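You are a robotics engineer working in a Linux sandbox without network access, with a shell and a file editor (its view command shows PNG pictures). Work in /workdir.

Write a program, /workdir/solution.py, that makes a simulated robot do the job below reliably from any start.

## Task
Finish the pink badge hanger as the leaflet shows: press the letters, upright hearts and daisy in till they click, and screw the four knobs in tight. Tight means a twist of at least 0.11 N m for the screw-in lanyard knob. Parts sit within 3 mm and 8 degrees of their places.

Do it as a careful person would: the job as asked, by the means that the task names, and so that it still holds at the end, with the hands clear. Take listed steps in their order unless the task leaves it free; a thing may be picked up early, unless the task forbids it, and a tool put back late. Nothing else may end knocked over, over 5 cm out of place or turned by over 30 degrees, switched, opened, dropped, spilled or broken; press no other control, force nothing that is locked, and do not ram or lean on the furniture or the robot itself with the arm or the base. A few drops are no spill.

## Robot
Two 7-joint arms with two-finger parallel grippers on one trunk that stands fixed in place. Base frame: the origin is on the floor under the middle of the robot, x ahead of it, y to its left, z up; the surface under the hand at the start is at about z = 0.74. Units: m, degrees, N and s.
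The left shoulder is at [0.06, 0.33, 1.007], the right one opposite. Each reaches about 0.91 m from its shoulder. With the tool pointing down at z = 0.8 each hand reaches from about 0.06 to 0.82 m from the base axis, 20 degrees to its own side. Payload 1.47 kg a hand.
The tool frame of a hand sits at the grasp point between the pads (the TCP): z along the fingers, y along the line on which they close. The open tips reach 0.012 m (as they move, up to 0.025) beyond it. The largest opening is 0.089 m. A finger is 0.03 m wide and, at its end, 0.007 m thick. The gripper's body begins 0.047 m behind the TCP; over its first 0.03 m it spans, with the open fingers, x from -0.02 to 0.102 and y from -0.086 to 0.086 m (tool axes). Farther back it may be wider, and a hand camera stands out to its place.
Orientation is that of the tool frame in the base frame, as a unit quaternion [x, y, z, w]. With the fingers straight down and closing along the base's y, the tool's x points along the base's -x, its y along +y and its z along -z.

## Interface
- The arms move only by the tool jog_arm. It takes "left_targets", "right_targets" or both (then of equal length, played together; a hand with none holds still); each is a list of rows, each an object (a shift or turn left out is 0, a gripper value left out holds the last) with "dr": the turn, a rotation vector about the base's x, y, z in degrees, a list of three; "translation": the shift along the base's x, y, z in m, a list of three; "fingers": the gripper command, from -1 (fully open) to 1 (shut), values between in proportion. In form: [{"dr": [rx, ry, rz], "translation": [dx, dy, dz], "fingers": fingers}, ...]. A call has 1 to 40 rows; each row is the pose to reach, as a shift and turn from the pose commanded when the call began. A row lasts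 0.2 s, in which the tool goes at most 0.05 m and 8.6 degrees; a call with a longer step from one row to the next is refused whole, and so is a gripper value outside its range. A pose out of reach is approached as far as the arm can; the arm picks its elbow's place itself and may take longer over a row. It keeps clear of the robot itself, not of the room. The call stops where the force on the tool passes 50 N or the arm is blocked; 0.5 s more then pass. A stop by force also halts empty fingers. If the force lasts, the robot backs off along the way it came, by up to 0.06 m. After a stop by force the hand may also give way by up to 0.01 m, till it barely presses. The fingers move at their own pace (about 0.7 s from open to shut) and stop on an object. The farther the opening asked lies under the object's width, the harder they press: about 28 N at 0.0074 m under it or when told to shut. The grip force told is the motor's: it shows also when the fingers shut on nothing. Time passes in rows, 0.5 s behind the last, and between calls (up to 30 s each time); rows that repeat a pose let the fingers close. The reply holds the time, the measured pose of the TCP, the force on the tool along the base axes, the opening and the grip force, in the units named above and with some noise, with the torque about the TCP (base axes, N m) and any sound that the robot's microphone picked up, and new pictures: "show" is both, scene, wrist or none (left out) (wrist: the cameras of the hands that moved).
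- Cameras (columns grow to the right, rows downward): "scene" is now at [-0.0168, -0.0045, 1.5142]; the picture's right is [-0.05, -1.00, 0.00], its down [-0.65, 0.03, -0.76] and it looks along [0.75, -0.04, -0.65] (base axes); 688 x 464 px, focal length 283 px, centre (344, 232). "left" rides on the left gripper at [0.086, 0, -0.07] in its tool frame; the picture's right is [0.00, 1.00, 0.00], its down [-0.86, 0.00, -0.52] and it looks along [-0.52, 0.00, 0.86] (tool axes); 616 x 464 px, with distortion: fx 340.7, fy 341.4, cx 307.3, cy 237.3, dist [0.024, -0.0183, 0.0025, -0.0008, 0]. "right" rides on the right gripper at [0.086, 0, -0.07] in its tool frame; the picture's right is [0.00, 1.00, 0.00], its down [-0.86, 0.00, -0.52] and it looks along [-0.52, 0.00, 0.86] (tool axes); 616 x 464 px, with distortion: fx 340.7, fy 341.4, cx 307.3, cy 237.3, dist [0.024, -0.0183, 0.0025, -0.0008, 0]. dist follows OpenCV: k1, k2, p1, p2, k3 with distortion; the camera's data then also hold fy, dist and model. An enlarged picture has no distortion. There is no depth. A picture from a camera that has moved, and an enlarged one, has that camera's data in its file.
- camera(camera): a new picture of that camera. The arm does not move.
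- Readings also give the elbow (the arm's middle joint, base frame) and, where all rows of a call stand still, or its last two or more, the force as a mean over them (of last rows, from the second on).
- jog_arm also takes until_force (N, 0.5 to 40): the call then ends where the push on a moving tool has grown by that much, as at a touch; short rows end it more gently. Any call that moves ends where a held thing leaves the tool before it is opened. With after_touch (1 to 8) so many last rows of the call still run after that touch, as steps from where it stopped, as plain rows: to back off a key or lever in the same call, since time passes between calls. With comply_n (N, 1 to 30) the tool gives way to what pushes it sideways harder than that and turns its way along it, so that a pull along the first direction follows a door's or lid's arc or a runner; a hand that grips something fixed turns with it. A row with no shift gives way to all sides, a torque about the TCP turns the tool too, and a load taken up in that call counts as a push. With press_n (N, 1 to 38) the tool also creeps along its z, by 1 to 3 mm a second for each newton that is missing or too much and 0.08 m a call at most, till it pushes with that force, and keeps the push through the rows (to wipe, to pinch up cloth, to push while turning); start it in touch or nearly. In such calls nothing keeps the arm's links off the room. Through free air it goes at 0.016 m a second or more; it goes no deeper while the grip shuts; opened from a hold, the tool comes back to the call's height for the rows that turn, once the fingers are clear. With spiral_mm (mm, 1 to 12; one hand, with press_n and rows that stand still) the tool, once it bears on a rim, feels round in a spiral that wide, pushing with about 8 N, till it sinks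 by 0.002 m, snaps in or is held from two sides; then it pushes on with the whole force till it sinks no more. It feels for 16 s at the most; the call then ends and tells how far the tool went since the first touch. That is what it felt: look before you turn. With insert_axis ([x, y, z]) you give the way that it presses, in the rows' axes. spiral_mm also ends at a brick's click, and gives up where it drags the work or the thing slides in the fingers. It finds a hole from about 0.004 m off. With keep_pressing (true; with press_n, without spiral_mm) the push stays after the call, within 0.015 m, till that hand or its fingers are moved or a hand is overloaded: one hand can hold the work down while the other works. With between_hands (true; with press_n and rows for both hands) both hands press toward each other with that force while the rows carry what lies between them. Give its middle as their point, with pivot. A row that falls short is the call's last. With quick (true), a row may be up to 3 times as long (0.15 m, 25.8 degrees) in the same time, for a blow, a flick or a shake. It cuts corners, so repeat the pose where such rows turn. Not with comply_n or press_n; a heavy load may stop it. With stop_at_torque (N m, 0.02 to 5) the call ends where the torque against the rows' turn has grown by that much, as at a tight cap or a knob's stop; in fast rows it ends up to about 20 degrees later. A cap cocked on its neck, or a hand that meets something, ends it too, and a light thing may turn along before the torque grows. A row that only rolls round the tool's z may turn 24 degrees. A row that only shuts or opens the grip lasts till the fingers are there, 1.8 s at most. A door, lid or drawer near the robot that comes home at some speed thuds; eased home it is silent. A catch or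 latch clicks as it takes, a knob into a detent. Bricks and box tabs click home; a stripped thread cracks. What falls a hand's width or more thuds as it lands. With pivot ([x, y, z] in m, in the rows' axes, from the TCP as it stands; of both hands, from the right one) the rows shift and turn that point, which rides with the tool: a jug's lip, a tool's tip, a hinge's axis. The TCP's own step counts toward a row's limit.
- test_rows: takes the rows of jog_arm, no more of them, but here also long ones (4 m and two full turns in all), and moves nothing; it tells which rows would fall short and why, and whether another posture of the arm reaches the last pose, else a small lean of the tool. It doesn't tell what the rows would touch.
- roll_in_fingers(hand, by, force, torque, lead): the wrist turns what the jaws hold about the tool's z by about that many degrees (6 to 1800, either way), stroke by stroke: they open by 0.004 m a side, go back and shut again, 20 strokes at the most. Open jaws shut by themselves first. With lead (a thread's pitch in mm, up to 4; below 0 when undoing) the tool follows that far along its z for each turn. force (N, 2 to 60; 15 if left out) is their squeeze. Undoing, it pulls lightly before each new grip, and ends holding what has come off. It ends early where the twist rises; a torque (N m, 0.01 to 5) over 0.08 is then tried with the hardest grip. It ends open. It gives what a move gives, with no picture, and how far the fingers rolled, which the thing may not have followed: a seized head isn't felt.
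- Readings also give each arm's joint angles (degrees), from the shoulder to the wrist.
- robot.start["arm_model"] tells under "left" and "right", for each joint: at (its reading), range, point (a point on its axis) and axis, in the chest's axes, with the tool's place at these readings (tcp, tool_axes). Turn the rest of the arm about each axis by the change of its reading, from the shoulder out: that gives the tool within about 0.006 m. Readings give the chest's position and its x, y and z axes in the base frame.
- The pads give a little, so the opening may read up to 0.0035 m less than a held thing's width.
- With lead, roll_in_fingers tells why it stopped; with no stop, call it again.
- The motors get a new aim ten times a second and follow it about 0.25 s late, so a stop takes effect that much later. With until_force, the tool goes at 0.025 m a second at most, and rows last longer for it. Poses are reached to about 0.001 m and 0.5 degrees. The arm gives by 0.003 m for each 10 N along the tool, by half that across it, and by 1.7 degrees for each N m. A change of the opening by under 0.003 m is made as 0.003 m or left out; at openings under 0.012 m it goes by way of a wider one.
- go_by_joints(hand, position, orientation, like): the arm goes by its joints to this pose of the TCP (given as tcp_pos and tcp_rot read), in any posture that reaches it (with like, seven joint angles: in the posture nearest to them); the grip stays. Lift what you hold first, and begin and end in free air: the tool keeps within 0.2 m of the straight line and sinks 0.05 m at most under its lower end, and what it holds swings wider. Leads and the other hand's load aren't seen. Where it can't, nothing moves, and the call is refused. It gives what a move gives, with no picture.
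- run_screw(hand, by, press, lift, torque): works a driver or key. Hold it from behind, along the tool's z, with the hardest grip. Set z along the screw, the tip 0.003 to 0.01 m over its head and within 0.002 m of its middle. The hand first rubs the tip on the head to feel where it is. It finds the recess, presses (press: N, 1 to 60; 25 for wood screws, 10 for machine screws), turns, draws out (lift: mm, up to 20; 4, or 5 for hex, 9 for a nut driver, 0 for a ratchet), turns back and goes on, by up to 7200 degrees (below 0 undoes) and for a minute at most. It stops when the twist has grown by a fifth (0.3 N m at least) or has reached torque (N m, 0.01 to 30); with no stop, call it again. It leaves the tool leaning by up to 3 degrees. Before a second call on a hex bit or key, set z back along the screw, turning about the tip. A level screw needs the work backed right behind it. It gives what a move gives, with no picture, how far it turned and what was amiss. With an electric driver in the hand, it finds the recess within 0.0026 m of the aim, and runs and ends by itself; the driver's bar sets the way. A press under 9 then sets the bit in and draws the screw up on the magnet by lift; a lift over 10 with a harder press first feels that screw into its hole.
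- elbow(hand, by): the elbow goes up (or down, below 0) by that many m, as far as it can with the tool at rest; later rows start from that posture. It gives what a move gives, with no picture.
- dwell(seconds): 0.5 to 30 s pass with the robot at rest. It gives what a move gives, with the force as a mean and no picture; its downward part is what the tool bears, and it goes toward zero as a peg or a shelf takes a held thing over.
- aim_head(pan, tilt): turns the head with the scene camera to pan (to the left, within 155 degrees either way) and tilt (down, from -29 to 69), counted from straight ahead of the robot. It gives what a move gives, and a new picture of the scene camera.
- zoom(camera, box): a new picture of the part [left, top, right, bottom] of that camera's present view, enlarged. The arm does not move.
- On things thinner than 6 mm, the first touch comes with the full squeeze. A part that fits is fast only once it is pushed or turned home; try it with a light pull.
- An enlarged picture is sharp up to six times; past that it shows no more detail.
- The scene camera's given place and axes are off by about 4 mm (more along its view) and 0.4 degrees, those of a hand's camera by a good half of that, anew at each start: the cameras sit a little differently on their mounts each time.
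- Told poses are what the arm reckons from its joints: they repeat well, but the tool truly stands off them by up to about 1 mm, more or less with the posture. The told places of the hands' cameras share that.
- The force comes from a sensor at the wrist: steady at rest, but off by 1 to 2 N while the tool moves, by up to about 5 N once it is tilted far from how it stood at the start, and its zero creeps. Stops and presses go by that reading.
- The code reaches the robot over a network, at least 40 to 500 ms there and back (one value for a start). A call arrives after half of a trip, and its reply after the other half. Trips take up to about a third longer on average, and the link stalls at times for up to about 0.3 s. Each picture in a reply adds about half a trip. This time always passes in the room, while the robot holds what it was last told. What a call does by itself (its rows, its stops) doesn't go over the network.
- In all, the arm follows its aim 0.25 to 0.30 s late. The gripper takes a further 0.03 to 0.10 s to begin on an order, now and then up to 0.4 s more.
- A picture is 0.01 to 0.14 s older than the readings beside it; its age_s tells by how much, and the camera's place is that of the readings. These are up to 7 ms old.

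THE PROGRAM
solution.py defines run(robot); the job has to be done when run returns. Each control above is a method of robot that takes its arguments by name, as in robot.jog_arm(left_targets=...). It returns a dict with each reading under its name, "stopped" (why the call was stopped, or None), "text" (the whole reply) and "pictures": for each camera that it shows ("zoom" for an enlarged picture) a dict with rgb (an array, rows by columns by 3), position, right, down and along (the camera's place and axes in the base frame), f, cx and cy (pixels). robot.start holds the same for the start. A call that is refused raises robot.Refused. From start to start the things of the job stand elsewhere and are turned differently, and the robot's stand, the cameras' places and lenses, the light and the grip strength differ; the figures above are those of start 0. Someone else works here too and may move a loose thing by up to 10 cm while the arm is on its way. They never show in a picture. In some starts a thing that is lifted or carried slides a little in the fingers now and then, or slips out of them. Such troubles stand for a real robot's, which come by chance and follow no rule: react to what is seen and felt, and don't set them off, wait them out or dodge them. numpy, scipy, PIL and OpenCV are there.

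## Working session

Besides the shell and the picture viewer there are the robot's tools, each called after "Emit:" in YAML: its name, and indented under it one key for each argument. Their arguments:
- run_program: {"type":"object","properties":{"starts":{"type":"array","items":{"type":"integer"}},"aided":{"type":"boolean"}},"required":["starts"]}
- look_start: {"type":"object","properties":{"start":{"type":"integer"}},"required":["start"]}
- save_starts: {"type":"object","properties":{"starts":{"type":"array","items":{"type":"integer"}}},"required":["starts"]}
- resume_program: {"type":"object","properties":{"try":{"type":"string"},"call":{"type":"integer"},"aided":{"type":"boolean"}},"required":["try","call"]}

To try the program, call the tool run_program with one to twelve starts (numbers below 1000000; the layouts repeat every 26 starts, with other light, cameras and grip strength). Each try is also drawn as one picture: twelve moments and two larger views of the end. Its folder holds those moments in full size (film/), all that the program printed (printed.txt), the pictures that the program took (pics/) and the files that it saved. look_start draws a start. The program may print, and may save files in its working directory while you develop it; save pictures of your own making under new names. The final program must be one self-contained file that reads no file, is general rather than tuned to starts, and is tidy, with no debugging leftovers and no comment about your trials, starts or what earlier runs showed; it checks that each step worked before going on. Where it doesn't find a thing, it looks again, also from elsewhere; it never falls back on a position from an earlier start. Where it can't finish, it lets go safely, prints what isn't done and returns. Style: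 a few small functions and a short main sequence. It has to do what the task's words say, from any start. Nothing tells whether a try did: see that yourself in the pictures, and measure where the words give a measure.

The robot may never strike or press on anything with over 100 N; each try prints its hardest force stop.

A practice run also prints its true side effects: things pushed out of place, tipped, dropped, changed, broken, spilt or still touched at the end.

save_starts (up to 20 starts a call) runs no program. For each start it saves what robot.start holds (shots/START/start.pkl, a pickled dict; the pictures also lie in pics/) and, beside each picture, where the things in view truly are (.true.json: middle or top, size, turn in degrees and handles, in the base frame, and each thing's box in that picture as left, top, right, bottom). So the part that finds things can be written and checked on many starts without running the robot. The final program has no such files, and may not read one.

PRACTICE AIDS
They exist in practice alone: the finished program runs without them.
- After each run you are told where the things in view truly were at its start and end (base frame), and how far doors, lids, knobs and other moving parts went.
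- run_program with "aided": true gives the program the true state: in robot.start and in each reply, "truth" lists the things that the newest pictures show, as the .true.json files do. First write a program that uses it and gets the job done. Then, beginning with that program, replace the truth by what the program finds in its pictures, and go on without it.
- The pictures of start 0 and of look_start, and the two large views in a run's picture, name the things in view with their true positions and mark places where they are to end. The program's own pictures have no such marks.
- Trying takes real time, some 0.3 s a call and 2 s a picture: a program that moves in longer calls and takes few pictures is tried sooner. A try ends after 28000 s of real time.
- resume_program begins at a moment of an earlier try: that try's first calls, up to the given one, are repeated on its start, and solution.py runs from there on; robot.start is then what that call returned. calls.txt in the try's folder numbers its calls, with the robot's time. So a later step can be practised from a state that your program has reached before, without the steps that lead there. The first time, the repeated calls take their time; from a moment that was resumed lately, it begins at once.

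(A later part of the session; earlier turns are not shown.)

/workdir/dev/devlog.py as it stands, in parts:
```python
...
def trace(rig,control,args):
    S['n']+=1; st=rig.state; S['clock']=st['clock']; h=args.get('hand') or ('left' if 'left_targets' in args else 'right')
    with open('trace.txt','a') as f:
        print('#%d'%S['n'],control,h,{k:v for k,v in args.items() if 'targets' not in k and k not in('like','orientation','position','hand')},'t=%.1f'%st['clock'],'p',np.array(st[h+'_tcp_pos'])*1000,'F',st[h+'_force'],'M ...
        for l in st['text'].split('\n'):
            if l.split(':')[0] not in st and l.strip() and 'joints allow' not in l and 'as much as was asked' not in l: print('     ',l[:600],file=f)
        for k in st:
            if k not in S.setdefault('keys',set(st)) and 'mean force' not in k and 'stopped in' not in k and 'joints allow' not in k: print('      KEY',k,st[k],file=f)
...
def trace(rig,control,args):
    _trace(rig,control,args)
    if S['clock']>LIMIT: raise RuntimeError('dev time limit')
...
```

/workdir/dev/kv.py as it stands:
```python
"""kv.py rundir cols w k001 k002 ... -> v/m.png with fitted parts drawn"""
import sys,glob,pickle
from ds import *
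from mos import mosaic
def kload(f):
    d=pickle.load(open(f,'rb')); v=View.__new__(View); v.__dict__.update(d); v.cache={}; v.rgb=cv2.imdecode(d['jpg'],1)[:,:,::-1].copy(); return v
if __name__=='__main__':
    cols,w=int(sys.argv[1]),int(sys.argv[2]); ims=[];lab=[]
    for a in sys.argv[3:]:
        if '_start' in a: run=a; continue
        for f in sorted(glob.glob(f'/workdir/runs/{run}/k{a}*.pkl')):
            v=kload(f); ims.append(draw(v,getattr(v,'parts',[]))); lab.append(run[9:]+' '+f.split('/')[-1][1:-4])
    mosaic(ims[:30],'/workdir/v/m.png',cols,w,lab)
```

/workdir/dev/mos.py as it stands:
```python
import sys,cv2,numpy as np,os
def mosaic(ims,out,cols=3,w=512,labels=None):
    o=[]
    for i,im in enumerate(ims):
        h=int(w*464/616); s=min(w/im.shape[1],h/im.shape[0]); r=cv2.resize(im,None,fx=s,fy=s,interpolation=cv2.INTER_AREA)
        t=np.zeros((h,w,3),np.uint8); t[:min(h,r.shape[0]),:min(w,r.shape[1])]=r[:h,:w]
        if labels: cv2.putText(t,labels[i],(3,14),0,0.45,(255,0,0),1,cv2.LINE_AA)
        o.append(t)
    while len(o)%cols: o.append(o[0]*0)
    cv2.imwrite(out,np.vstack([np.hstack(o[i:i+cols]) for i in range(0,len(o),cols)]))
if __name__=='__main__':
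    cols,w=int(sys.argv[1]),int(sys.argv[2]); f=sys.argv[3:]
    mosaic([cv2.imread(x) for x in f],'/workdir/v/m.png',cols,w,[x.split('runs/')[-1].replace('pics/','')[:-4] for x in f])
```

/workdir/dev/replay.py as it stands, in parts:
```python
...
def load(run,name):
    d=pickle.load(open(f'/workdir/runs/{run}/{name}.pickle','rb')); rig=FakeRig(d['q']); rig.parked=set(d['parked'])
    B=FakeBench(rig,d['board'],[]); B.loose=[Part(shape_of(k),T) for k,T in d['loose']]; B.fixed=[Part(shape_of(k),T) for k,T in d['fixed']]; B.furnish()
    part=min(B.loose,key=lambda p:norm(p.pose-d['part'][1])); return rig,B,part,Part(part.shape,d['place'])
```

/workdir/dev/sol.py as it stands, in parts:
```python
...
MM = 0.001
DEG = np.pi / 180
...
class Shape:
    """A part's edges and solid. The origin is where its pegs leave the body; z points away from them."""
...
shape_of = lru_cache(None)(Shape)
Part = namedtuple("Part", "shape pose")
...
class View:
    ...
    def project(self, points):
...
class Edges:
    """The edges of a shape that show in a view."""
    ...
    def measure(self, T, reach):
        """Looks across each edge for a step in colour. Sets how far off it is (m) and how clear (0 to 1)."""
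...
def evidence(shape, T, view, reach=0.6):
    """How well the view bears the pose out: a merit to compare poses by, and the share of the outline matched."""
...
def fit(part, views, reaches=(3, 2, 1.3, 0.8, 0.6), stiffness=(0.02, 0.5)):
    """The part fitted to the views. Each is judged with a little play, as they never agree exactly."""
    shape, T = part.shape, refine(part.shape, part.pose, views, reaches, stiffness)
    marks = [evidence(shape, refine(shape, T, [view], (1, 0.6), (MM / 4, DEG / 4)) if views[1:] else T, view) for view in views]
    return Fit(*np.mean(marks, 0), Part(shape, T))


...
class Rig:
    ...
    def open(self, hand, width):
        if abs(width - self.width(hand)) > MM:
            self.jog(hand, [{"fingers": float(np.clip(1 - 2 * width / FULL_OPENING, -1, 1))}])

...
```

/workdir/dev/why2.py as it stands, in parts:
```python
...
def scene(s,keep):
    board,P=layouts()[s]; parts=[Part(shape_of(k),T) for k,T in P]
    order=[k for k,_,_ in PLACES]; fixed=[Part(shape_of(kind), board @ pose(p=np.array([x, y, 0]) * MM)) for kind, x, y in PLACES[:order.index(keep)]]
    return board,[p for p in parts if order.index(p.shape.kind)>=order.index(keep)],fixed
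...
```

View /workdir/v/m.png

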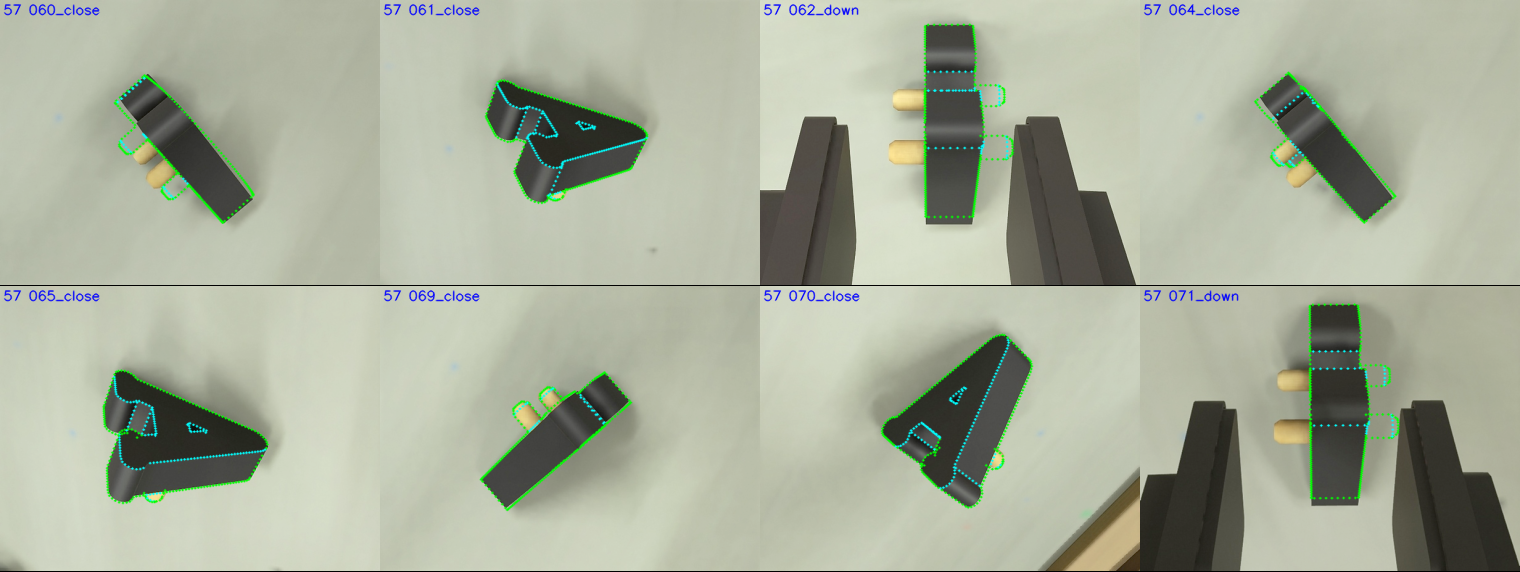

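```bash
cd /workdir/dev && cat > t.py <<'E'
from kv import *
ims=[]
for a,b in (('061','062'),('070','071')):
    v0=kload(glob.glob(f'../runs/016_start57/k{a}*')[0]); v=kload(glob.glob(f'../runs/016_start57/k{b}*')[0])
    k,T=v0.parts[0]; sh=shape_of(k)
    near=fit(Part(sh,T),[v],(3,2,1.3,0.8,0.6,0.6),(1.5*MM,4*DEG)); print(near.merit,near.share,evidence(sh,v.parts[0][1],v))
    for P in (near.part.pose,v.parts[0][1]):
        e=Edges(sh,P,v).measure(P,0.6*MM); hit=np.minimum(e.clear/0.6,1)*np.exp(-0.5*(e.offset/(1.5*e.noise))**2)
        im=v.rgb.copy()
        for p,h,o in zip(v.project(e.points),hit,e.outer): cv2.circle(im,tuple(np.int32(p)),3 if o else 2,(int(255*(1-h)),int(255*h),0),-1)
        ims.append(im); print('  body rim',np.sum((e.length*(hit-.45))[e.outer&e.body]).round(),'inner',np.sum((e.length*(hit-.25))[~e.outer&e.body]).round(),'pegs',2*np.sum((e.length*(hit-.25))[~e.body]).round())
mosaic(ims,'../v/m.png',2,700,['']*4)
E
python t.py
```

```text
44.21871643050687 0.5767027864952267 (np.float64(76.80652046043784), np.float64(0.8459997564779667))
  body rim 17.0 inner 9.0 pegs 18.0
  body rim 53.0 inner 42.0 pegs -18.0
43.36946744783828 0.5778171494753942 (np.float64(69.95928119998581), np.float64(0.8574274672815495))
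  body rim 16.0 inner 7.0 pegs 20.0
  body rim 56.0 inner 33.0 pegs -18.0
```

View /workdir/v/m.png

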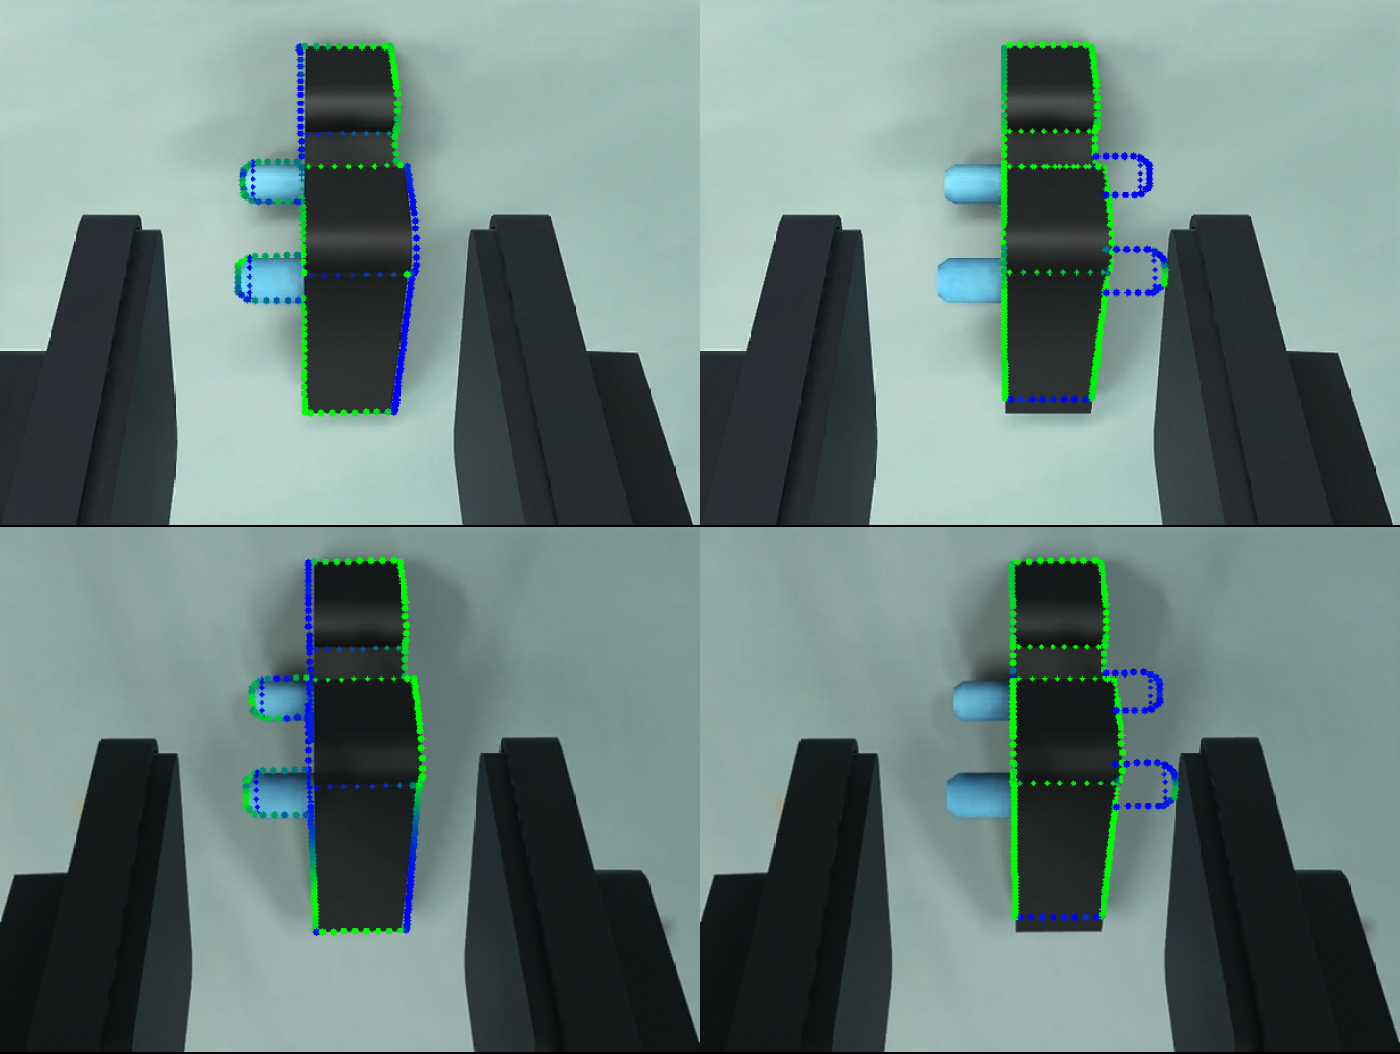

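```bash
cd /workdir/dev && cat > thick.py <<'E'
from kv import *
import sol,re,collections
pairs=[]
for d in sorted(glob.glob('../runs/016_*')):
    fs=sorted(glob.glob(d+'/k*_close.pkl'))
    for a,b in zip(fs,fs[1:]):
        if int(b.split('/k')[-1][:3])==int(a.split('/k')[-1][:3])+1:
            v=kload(b); k,T=v.parts[0]
            if k!='knob' and abs(T[2,2])<0.8: pairs.append((k,T,a,b))
by=collections.defaultdict(list)
for p in pairs: by['letter' if len(p[0])==1 else p[0]].append(p)
print({k:len(v) for k,v in by.items()})
def score(group,thick,plen,prad):
    sol.THICKNESS=thick*MM; sol.PEG_PROFILE=[(0,-plen),(prad-1.1,-plen),(prad,-plen+1.5),(prad,0)]; shapes={}; out=[]
    for k,T,vs in group:
        sh=shapes.get(k) or shapes.setdefault(k,Shape(k)); f=fit(Part(sh,T),vs,(1.5,1,0.8,0.6)); out.append((f.merit,f.share))
    return np.mean(out,0).round(2)
for fam,g in by.items():
    g=[(k,T,[kload(a),kload(b)]) for k,T,a,b in g[::max(1,len(g)//14)]]
    print(fam,len(g))
    best=max(((t,score(g,t,22.3-t,3)) for t in (12,12.4,12.7,13,13.3,13.6,14) if not print('  ',t,score(g,t,22.3-t,3))),key=lambda x:x[1][0])[0]
    for pl in (7.6,8,8.4,8.8,9.2,9.6): print('   peg',pl,[score(g,best,pl,r)[0] for r in (2.5,2.7,2.85,3)])
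E
time python thick.py; python - <<'E'
import json,glob
for f in sorted(glob.glob('/workdir/shots/13/pics/*scene.true.json'))[:1]:
    d=json.load(open(f)); print(str(d)[:1500])
E
```

```text
{'daisy': 1, 'heart': 53, 'letter': 55}
daisy 1
   12 [58.3   0.59]
   12.4 [67.31  0.67]
   12.7 [81.23  0.78]
   13 [92.88  0.87]
   13.3 [93.1   0.79]
   13.6 [72.7   0.66]
   14 [54.52  0.55]
   peg 7.6 [np.float64(67.68), np.float64(69.59), np.float64(75.24), np.float64(77.01)]
   peg 8 [np.float64(65.37), np.float64(68.3), np.float64(75.22), np.float64(78.22)]
   peg 8.4 [np.float64(68.36), np.float64(72.21), np.float64(78.61), np.float64(80.69)]
   peg 8.8 [np.float64(72.99), np.float64(80.84), np.float64(88.2), np.float64(91.47)]
   peg 9.2 [np.float64(74.21), np.float64(80.53), np.float64(84.79), np.float64(87.06)]
   peg 9.6 [np.float64(72.02), np.float64(73.73), np.float64(77.91), np.float64(78.3)]
heart 18
   12 [30.53  0.65]
   12.4 [38.83  0.74]
   12.7 [48.83  0.82]
   13 [58.61  0.88]
   13.3 [53.54  0.82]
   13.6 [41.76  0.72]
   14 [32.88  0.63]
   peg 7.6 [np.float64(51.49), np.float64(51.12), np.float64(52.8), np.float64(53.55)]
   peg 8 [np.float64(50.67), np.float64(51.29), np.float64(53.02), np.float64(53.93)]
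   peg 8.4 [np.float64(50.65), np.float64(51.44), np.float64(53.52), np.float64(54.39)]
   peg 8.8 [np.float64(51.75), np.float64(52.56), np.float64(54.97), np.float64(56.26)]
   peg 9.2 [np.float64(53.29), np.float64(55.22), np.float64(57.71), np.float64(59.3)]
   peg 9.6 [np.float64(52.92), np.float64(53.69), np.float64(55.13), np.float64(55.35)]
letter 19
   12 [13.64  0.57]
   12.4 [24.12  0.61]
   12.7 [42.84  0.68]
   13 [62.21  0.76]
   13.3 [52.96  0.7 ]
   13.6 [31.79  0.62]
   14 [22.58  0.57]
   peg 7.6 [np.float64(63.43), np.float64(62.1), np.float64(60.87), np.float64(58.96)]
   peg 8 [np.float64(62.42), np.float64(61.33), np.float64(59.93), np.float64(58.16)]
   peg 8.4 [np.float64(62.85), np.float64(61.54), np.float64(60.11), np.float64(58.92)]
   peg 8.8 [np.float64(65.95), np.float64(65.44), np.float64(63.05), np.float64(61.33)]
   peg 9.2 [np.float64(68.4), np.float64(67.01), np.float64(64.57), np.float64(63.32)]
   peg 9.6 [np.float64(65.03), np.float64(62.93), np.float64(61.5), np.float64(59.72)]
{'time_s': 0.0, 'things': [{'name': 'pegged letter b', 'centre': [0.612, 0.063, 0.763], 'size': [0.041, 0.052, 0.022], 'yaw': -90.0, 'tilt': 0, 'foot_top_z': [0.752, 0.774], 'box': [287, 218, 299, 232]}, {'name': 'pegged letter a', 'centre': [0.527, -0.512, 0.763], 'size': [0.05, 0.051, 0.022], 'yaw': 180.0, 'tilt': 0, 'foot_top_z': [0.752, 0.774], 'box': [442, 216, 459, 229]}, {'name': 'pegged letter g', 'centre': [0.762, 0.121, 0.754], 'size': [0.044, 0.051, 0.022], 'yaw': -146.0, 'tilt': 35, 'foot_top_z': [0.728, 0.781]}, {'name': 'pegged letter e', 'centre': [0.447, -0.149, 0.751], 'size': [0.041, 0.052, 0.022], 'yaw': 0.0, 'tilt': 0, 'foot_top_z': [0.74, 0.762], 'box': [351, 249, 368, 263]}, {'name': 'pegged letter s', 'centre': [0.459, -0.491, 0.76], 'size':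 [0.034, 0.05, 0.022], 'yaw': -3.0, 'tilt': 0, 'foot_top_z': [0.749, 0.771], 'box': [446, 232, 463, 243]}, {'name': 'wooden heart', 'centre': [0.483, 0.147, 0.759], 'size': [0.03, 0.026, 0.022], 'yaw': 125.0, 'tilt': 40, 'foot_top_z': [0.742, 0.776], 'box': [267, 255, 276, 264]}, {'name': 'wooden heart', 'centre': [0.576, -0.648, 0.749], 'size': [0.03, 0.026, 0.022], 'yaw': -35.0, 'tilt': 90, 'foot_top_z': [0.729, 0.769], 'box': [475, 207, 482, 215]}, {'name': 'wooden daisy', 'centre': [0.732, -0.088, 0.76], 'size': [0.031, 0.031, 0.022], 'yaw': -16.0, 'tilt': 0, 'foot_top_z': [0.749, 0.772], 'box': [326, 193, 334, 201]}, {'name': 'screw-in lanyard knob', 'centre': [0.675, -0.06, 0.76], 'size': [0.025, 0.025, 0.052],
real	0m24.761s
user	0m24.704s
sys	0m0.206s
```

```bash
cd /workdir/dev && cat > thick2.py <<'E'
from kv import *
import sol,collections
by=collections.defaultdict(list)
for d in sorted(glob.glob('../runs/016_*')):
    fs=sorted(glob.glob(d+'/k*_close.pkl'))
    for a,b in zip(fs,fs[1:]):
        if int(b.split('/k')[-1][:3])==int(a.split('/k')[-1][:3])+1:
            k,T=kload(b).parts[0]
            if k=='knob' or T[2,2]<0.7: by['letter' if len(k)==1 else k].append((k,T,a,b))
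sol.THICKNESS=13*MM
def score(group):
    shapes={}; out=[]
    for k,T,vs in group:
        sh=shapes.get(k) or shapes.setdefault(k,Shape(k)); f=fit(Part(sh,T),vs,(1.5,1,0.8,0.6)); out.append((f.merit,f.share))
    return np.mean(out,0)
def descend(g,x,setter,steps):
    setter(x); best=score(g); print('start',x,best)
    for st in steps:
        for i in range(len(x)):
            for sgn in (1,-1):
                moved=False
                while True:
                    y=x.copy(); y[i]+=sgn*st; setter(y); s=score(g)
                    if s[0]>best[0]+0.15: x,best,moved=y,s,True
                    else: break
                if moved: break
        print(st,x.round(2).tolist(),best.round(2),flush=True)
def peg(x): sol.PEG_PROFILE=[(0,-x[0]),(x[1]-x[2],-x[0]),(x[1],-x[0]+x[3]),(x[1],0)]
def knob(x):
    sol.STUD_PROFILE=[(0,-x[0]),(x[1]-x[2],-x[0]),(x[1],-x[0]+x[3]),(x[1],0)]
    sol.KNOB_PROFILE=[(0,0),(x[4],0),(x[4],x[5]),(x[6],x[7]),(x[8],x[9]),(x[10],x[11]),(x[10],x[12]),(x[13],x[14]),(0,x[14])]
for fam in sys.argv[1:]:
    g=by[fam]; g=[(k,T,[kload(a),kload(b)]) for k,T,a,b in g[::max(1,len(g)//24)]]; print(fam,len(g))
    if fam=='knob': descend(g,np.array([8.5,2.8,0.8,1,9,3.3,5.9,8.5,5.5,24.5,12.5,29.3,40.5,9,44.]),knob,(0.4,0.2,0.2,0.1))
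    else: descend(g,np.array([9,2.7,1.1,1.5]),peg,(0.2,0.1,0.1))
E
(python thick2.py knob > /tmp/k.txt 2>&1 &); python thick2.py letter heart daisy; sleep 45; cat /tmp/k.txt
```

```text
letter 29
start [9.  2.7 1.1 1.5] [66.97   0.753]
0.2 [9.0, 2.5, 0.7, 1.5] [72.43  0.75]
0.1 [9.1, 2.5, 0.7, 1.6] [73.41  0.77]
0.1 [9.1, 2.5, 0.8, 1.6] [73.88  0.77]
heart 37
start [9.  2.7 1.1 1.5] [50.611  0.837]
0.2 [9.2, 3.1, 0.9, 1.7] [59.45  0.84]
0.1 [9.0, 3.0, 1.0, 1.5] [62.66  0.84]
0.1 [9.0, 3.0, 1.0, 1.5] [62.66  0.84]
daisy 1
start [9.  2.7 1.1 1.5] [89.417  0.858]
0.2 [9.0, 2.9, 0.9, 1.5] [100.62   0.87]
0.1 [9.0, 3.0, 1.0, 1.5] [102.11   0.87]
0.1 [9.0, 3.0, 1.0, 1.5] [102.11   0.87]
knob 35
start [ 8.5  2.8  0.8  1.   9.   3.3  5.9  8.5  5.5 24.5 12.5 29.3 40.5  9.  44. ] [54.672  0.715]
0.4 [8.5, 2.8, 0.8, 1.0, 9.0, 3.3, 5.9, 8.1, 5.5, 24.5, 12.5, 29.3, 40.5, 9.0, 44.0] [55.7   0.72]
0.2 [8.5, 2.8, 0.8, 1.0, 9.0, 3.3, 5.9, 8.1, 5.5, 24.3, 12.5, 29.3, 40.3, 8.8, 43.8] [57.78  0.74]
0.2 [8.7, 2.8, 0.8, 1.0, 9.0, 3.1, 5.9, 8.1, 5.5, 24.1, 12.5, 29.1, 40.1, 9.0, 43.6] [61.79  0.75]
0.1 [8.8, 2.8, 0.8, 1.1, 8.9, 3.1, 5.8, 8.1, 5.5, 24.1, 12.5, 29.1, 40.1, 9.0, 43.6] [64.61  0.76]
```

```bash
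cd /workdir/dev && sed -i 's/np.array(\[8.5,2.8,0.8,1,9,3.3,5.9,8.5,5.5,24.5,12.5,29.3,40.5,9,44.\]),knob,(0.4,0.2,0.2,0.1)/np.array([9,2.8,0.8,1,9,3,5.8,8,5.5,24,12.5,29,40,9,43.]),knob,(0.5,0.2,0.2,0.1,0.1,0.1)/' thick2.py && python thick2.py knob; cd ..; for s in 53 48 75; do echo == $s; grep -B9 -A5 "knob isn't in its place" runs/016_start$s/log.txt | cut -c1-200; done
```

```text
knob 35
start [ 9.   2.8  0.8  1.   9.   3.   5.8  8.   5.5 24.  12.5 29.  40.   9.  43. ] [47.275  0.679]
0.5 [9.0, 2.8, 0.8, 1.5, 9.0, 3.0, 5.8, 8.0, 5.5, 24.0, 12.5, 29.0, 40.0, 9.5, 43.5] [57.45  0.74]
0.2 [9.0, 2.8, 1.2, 1.5, 9.0, 3.0, 5.8, 8.0, 5.5, 24.0, 12.5, 29.0, 40.0, 9.1, 43.5] [65.51  0.76]
0.2 [9.0, 2.8, 1.2, 1.5, 9.0, 3.0, 5.8, 8.0, 5.5, 24.0, 12.5, 29.0, 40.0, 9.1, 43.5] [65.51  0.76]
0.1 [9.0, 2.9, 1.1, 1.5, 9.0, 2.9, 5.8, 8.1, 5.5, 24.0, 12.5, 29.0, 40.0, 9.1, 43.5] [67.04  0.76]
0.1 [9.0, 2.9, 1.1, 1.5, 9.0, 2.9, 5.8, 8.1, 5.5, 24.0, 12.5, 29.0, 40.0, 9.1, 43.5] [67.04  0.76]
0.1 [9.0, 2.9, 1.1, 1.5, 9.0, 2.9, 5.8, 8.1, 5.5, 24.0, 12.5, 29.0, 40.0, 9.1, 43.5] [67.04  0.76]
== 53
[600 1527s]   held 0.65 shift [0.2  0.44 0.4 ] turn [ 0.13  0.02 -0.27] k129
[600 1527s]   holes shown 2 k130
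[602 1531s]   holes [-0.17 -0.55  0.14] touch [0.63 0.33 8.16]
[603 1548s]   spiral [-0.27  1.23  5.06] None
[605 1552s]   see knob left share 0.35 moved [  6.12 -20.05   1.93] [-101.13  -28.39   -0.1 ] k131
[605 1552s]   seat? [-0.41  0.18  5.43] lean 0.89 twist 0.03
[610 1558s]   see knob left share 0.15 moved [22.21  3.66 -5.65] [-13.59  25.01  -0.11] k132
[610 1558s]   seat? [-0.41  0.18  5.43] lean 0.89 twist 0.03
[613 1563s]   knob gripped 0.00 [-0.4, -0.2, -0.1]
[613 1563s] TROUBLE the knob isn't in its place
[617 1569s] inspect knob left [ 0.52 -0.09  0.8 ] k133 []
[619 1571s]   found knob merit -44.43 rival 0 share 0.11 [498.99 -87.42 795.88] tilt 15.18 k134
[625 1582s] inspect knob right [ 0.53 -0.23  0.76] k137 [-0.17  0.2   0.29]
[627 1584s]   found knob merit 79.02 rival 0 share 0.71 [ 521.32 -206.15  778.15] tilt 83.78 k138
[629 1586s]   found knob merit 61.41 rival 0 share 0.57 [ 521.4  -206.5   780.72] tilt 83.90 k139
== 48
[651 1794s]   seat? [2.16 0.96 6.86] lean 0.06 twist 0.32
[657 1802s]   see knob right share 0.51 moved [ 0.81 -1.73  0.95] [-0.03 -0.12 -0.04] k140
[657 1802s]   seat? [ 3.01 -0.79  7.81] lean 0.15 twist 0.28
[660 1808s]   knob gripped 24.30 [0.7, -0.5, -0.4]
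[661 1840s]   rolled 460.00 the grip shut on nothing [0.3, -0.6, -0.4] None
[662 1842s]   rolled 0.00 the jaws are shut, and hold nothing [0.2, -0.6, -0.4] None
[663 1844s]   rolled 0.00 the jaws are shut, and hold nothing [0.4, -0.6, -0.5] None
[664 1846s]   rolled 0.00 the jaws are shut, and hold nothing [0.4, -0.6, -0.5] None
[665 1849s]   rolled 0.00 the jaws are shut, and hold nothing [0.3, -0.6, -0.3] None
[672 1860s] TROUBLE the knob isn't in its place
[676 1867s] inspect knob right [ 0.52 -0.26  0.8 ] k141 [0.48]
[678 1869s]   found knob merit -43.94 rival 0 share 0.16 [ 498.28 -259.7   807.84] tilt 21.53 k142
[680 1872s]   found knob merit 93.97 rival 26.27 share 0.88 [ 481.93 -381.38  758.41] tilt 84.04 k143
[683 1878s]   found knob merit 82.34 rival 0 share 0.74 [ 482.21 -381.13  760.13] tilt 84.05 k144
[683 1878s]   best stop place 7.02 [ 0.52 -0.26  0.77] 1.00
== 75
[569 1487s]   held 0.64 shift [ 0.21 -0.81  0.76] turn [0.11 0.24 0.36] k121
[569 1487s]   holes shown 0 k122
[571 1491s]   holes [0. 0. 0.] touch [-0.35  0.23  8.6 ]
[572 1508s]   spiral [0.15 3.13 5.  ] None
[574 1512s]   see knob right share 0.22 moved [13.71 -4.21  2.45] [53.4  -4.1   0.01] k123
[574 1512s]   seat? [0.51 3.42 5.15] lean 0.41 twist 0.41
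[580 1521s]   see knob right share 0.05 moved [ 0.01 -0.16  0.08] [-1.15  0.24 -0.02] k124
[580 1521s]   seat? [0.51 3.42 5.15] lean 0.41 twist 0.41
[583 1526s]   knob gripped 0.00 [-0.2, 0.0, 0.0]
[583 1526s] TROUBLE the knob isn't in its place
[587 1532s] inspect knob right [ 0.52 -0.29  0.8 ] k125 [-0.16 -0.04]
[589 1535s]   found knob merit 39.72 rival 0 share 0.58 [ 540.04 -289.25  773.16] tilt 86.58 k126
[591 1538s]   found knob merit 24.13 rival 0 share 0.48 [ 540.1  -287.95  779.28] tilt 82.40 k127
[591 1538s]   best stop place 7.64 [ 0.52 -0.29  0.77] 1.00
[591 1538s] MOVE knob right to place pick z [ 0.18 -0.78 -0.61] put z [ 0.25 -0.43 -0.87] w 25.00
```

```bash
cd /workdir && cat > dev/spi.py <<'E'
import sys,glob,re
for d in sorted(glob.glob('runs/%s_*'%sys.argv[1])):
    L=open(d+'/log.txt').read().split('\n'); T=open(d+'/trace.txt').read().split('\n#')
    for i,l in enumerate(L):
        m=re.search(r'MOVE (\w+) (\w+).*put z \[(.*?)\]',l)
        if m: kind,put=m[1],m[3].split()[2]
        m=re.search(r'holes shown (\d+)',l)
        if m: n=m[1]
        if '  spiral' in l and (kind=='knob' or 'None' in l):
            t=lambda l:int(re.search(r' (\d+)s\]',l)[1]); num=int(l[1:].split()[0])
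            print(d[5:],kind,put,'holes',n,re.sub(r'.*(touch|pushed)','',L[i-1]),'%ds'%(t(l)-t(L[i-1])),l.split('spiral')[1][:60],'|',L[i+1].split(']',1)[1][:40],'|',' '.join(T[num-1].split('\n')[1:])[6:200].strip())
E
python dev/spi.py '01[56]'; cd dev; python kv.py 3 500 016_start53 129 130 131 016_start75 121 122 123
```

```text
015_start27 knob -0.87 holes 0  [-0.16  0.38  8.67] 14s  [-3.06  0.28  3.77] stopped in row 2 (left hand): it sank a |    see knob left share 0.64 moved [0.27  | KEY the left tool went since the first touch [-0.0029, 0.0001, -0.0047]
015_start36 knob -0.87 holes 3  [-0.24 -0.31 10.52] 17s  [-1.34 -1.11  6.32] None |    see knob right share 0.24 moved [ 0.0 | KEY the right tool went since the first touch [-0.0012, -0.001, -0.0037]
015_start36 knob -0.87 holes 2  [0.31 0.34 7.86] 17s  [ 1.81 -0.36  4.16] None |    see knob right share 0.69 moved [-1.1 | KEY the right tool went since the first touch [0.0007, 0.0, -0.0009]
015_start40 heart -0.94 holes 2  [0.07 0.01 7.33] 17s  [4.07 1.61 3.03] None |    see heart left share 0.83 moved [10.5 | KEY the left tool went since the first touch [0.0035, 0.0017, -0.0043]
015_start40 knob -0.64 holes 1  [0.22 0.14 8.14] 15s  [-0.28 -2.66  2.84] stopped in row 2 (left hand): it sank a |    see knob left share 0.66 moved [0.17  | KEY the left tool went since the first touch [-0.0008, -0.0026, -0.0053]
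015_start40 knob -0.34 holes 0  [-0.2  -0.1   8.13] 11s  [0.   0.9  4.53] stopped in row 2 (right hand): it sank and |    see knob right share 0.73 moved [-0.0 | KEY the right tool went since the first touch [-0.0001, 0.0011, -0.0029]
015_start46 D -0.77 holes 6  [0.2  0.41 7.51] 17s  [-1.7   1.61  1.51] None |    see D right share 0.93 moved [ 0.99 - | KEY the right tool went since the first touch [-0.0022, 0.0013, -0.0001]
015_start46 knob -0.87 holes 1  [0.15 0.3  7.82] 14s  [ 1.75 -1.1   2.82] stopped in row 2 (right hand): it sank  |    see knob right share 0.71 moved [ 0.2 | KEY the right tool went since the first touch [0.0011, -0.0015, -0.0047]
015_start51 A -0.94 holes 4  [0.2  0.78 5.58] 18s  [-0.6   0.28 -0.72] None |    see A right share 0.89 moved [-0.69 - | KEY the right tool went since the first touch [-0.0014, -0.0001, -0.0011]
015_start56 knob -0.87 holes 1  [-0.63 -0.34  7.42] 17s  [-1.43  1.46  2.52] None |    see knob left share 0.26 moved [-0.43 | KEY the left tool went since the first touch [-0.0013, 0.0012, -0.0034]
015_start58 knob -0.87 holes 2  [-0.18  0.04  7.9 ] 17s  [-0.68 -0.86  4.1 ] None |    see knob left share 0.71 moved [-0.56 | KEY the left tool went since the first touch [-0.0008, -0.0009, -0.0015]
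015_start58 knob -0.87 holes 0  [-0.46 -0.38  7.63] 9s  [-1.36 -1.18  4.63] stopped in row 2 (right hand): it sank  |    see knob right share 0.85 moved [-0.1 | KEY the right tool went since the first touch [-0.0015, -0.0015, -0.003]
015_start59 daisy -0.98 holes 3  [ 0.11 -0.21  7.43] 18s  [-0.39 -1.31  0.63] None |    see daisy right share 0.94 moved [0.4 | KEY the right tool went since the first touch [-0.0006, -0.0011, 0.0]
015_start59 knob -0.64 holes 1  [ 0.3  -0.15  7.4 ] 7s  [-0.2  -0.55  4.  ] stopped in row 2 (left hand): it sank a |    see knob left share 0.88 moved [-0.11 | KEY the left tool went since the first touch [-0.0004, -0.0004, -0.0033]
015_start71 heart -0.87 holes 3  [-0.17  0.2   7.6 ] 17s  [0.03 0.9  1.  ] None |    see heart right share 0.72 moved [ 1. | KEY the right tool went since the first touch [-0.0002, 0.0007, -0.0064]
016_start48 knob -0.64 holes 0  [-0.01 -0.5   8.34] 18s  [-0.21 -0.9   4.74] None |    see knob right share 0.67 moved [-0.5 | KEY the right tool went since the first touch [-0.0006, -0.0002, -0.0013]
016_start48 knob -0.34 holes 0  [-0.45  0.26  8.14] 17s  [2.35 0.46 5.64] None |    see knob right share 0.62 moved [-0.4 | KEY the right tool went since the first touch [0.0026, 0.0002, -0.0023]
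016_start53 knob -0.77 holes 2  [0.63 0.33 8.16] 17s  [-0.27  1.23  5.06] None |    see knob left share 0.35 moved [  6.1 | KEY the left tool went since the first touch [-0.0014, 0.0013, -0.0028]
016_start54 heart -0.87 holes 3  [-0.29 -0.42  7.39] 10s  [ 1.21 -9.22  4.29] None |    see heart right share 0.89 moved [6.8 | KEY the right tool went since the first touch [0.0013, -0.0085, -0.003]
016_start55 heart -0.94 holes 3  [-0.27  0.64  6.57] 17s  [ 0.83 -0.76  1.47] None |    see heart left share 0.61 moved [ 7.0 | KEY the left tool went since the first touch [0.0004, -0.0007, -0.0051]
016_start55 knob -0.87 holes 4  [-0.14 -0.46  8.54] 17s  [-0.44  0.84  4.14] None |    see knob left share 0.65 moved [-0.6  | KEY the left tool went since the first touch [-0.0011, 0.0007, -0.0014]
016_start55 knob -0.77 holes 2  [-0.4  -0.06  7.9 ] 17s  [-1.5  -0.56  2.2 ] None |    see knob left share 0.63 moved [0.26  | KEY the left tool went since the first touch [-0.0009, 0.0006, -0.0027]
016_start62 knob -0.87 holes 1  [ 0.55 -0.38  8.18] 13s  [1.95 0.32 4.18] stopped in row 2 (right hand): it sank and |    see knob right share 0.70 moved [-0.1 | KEY the right tool went since the first touch [0.0011, 0.0007, -0.0037]
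016_start63 knob -0.87 holes 1  [-0.61 -0.28  8.21] 9s  [-1.41 -0.98  4.61] stopped in row 2 (right hand): it sank  |    see knob right share 0.57 moved [-0.3 | KEY the right tool went since the first touch [-0.0012, -0.0009, -0.0035]
016_start65 knob -0.64 holes 0  [ 0.49 -0.12  7.27] 12s  [0.09 0.98 3.57] stopped in row 2 (right hand): it sank and |    see knob right share 0.64 moved [-0.2 | KEY the right tool went since the first touch [-0.0007, 0.0015, -0.0035]
016_start73 knob -0.77 holes 0  [ 0.36 -0.02  7.72] 14s  [-0.84 -2.72  3.12] stopped in row 2 (left hand): it sank a |    see knob left share 0.69 moved [-0.1  | KEY the left tool went since the first touch [-0.0011, -0.002, -0.0042]
016_start75 daisy -0.77 holes 2  [-0.15 -0.17  8.04] 18s  [-0.45 -0.47  1.34] None |    see daisy left share 0.93 moved [-0.1 | KEY the left tool went since the first touch [-0.0007, 0.0, -0.0004]
016_start75 knob -0.34 holes 0  [ 0.59 -0.67  8.05] 12s  [-2.11  3.43  3.65] stopped in row 2 (right hand): it sank  |    see knob right share 0.62 moved [ 0.2 | KEY the right tool went since the first touch [-0.0028, 0.0039, -0.0043]
016_start75 knob -0.34 holes 0  [-0.35  0.23  8.6 ] 17s  [0.15 3.13 5.  ] None |    see knob right share 0.22 moved [13.7 | KEY the right tool went since the first touch [0.0001, 0.003, -0.0034]
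016_start75 knob -0.34 holes 0  [0.26 0.51 8.37] 12s  [-2.74  1.91  3.87] stopped in row 2 (right hand): it sank  |    see knob right share 0.71 moved [-0.1 | KEY the right tool went since the first touch [-0.003, 0.0019, -0.0043]
016_start82 heart -0.87 holes 2  [ 0.47 -0.39  7.32] 10s  [ 4.17 -8.09  3.52] None |    see heart right share 0.82 moved [-9. | KEY the right tool went since the first touch [0.0036, -0.0076, -0.0039]
016_start90 knob -0.87 holes 2  [ 0.21 -0.21  7.22] 17s  [ 3.31 -2.31  4.92] None |    see knob right share 0.55 moved [-1.4 | KEY the right tool went since the first touch [0.0024, -0.0022, -0.0003]
```

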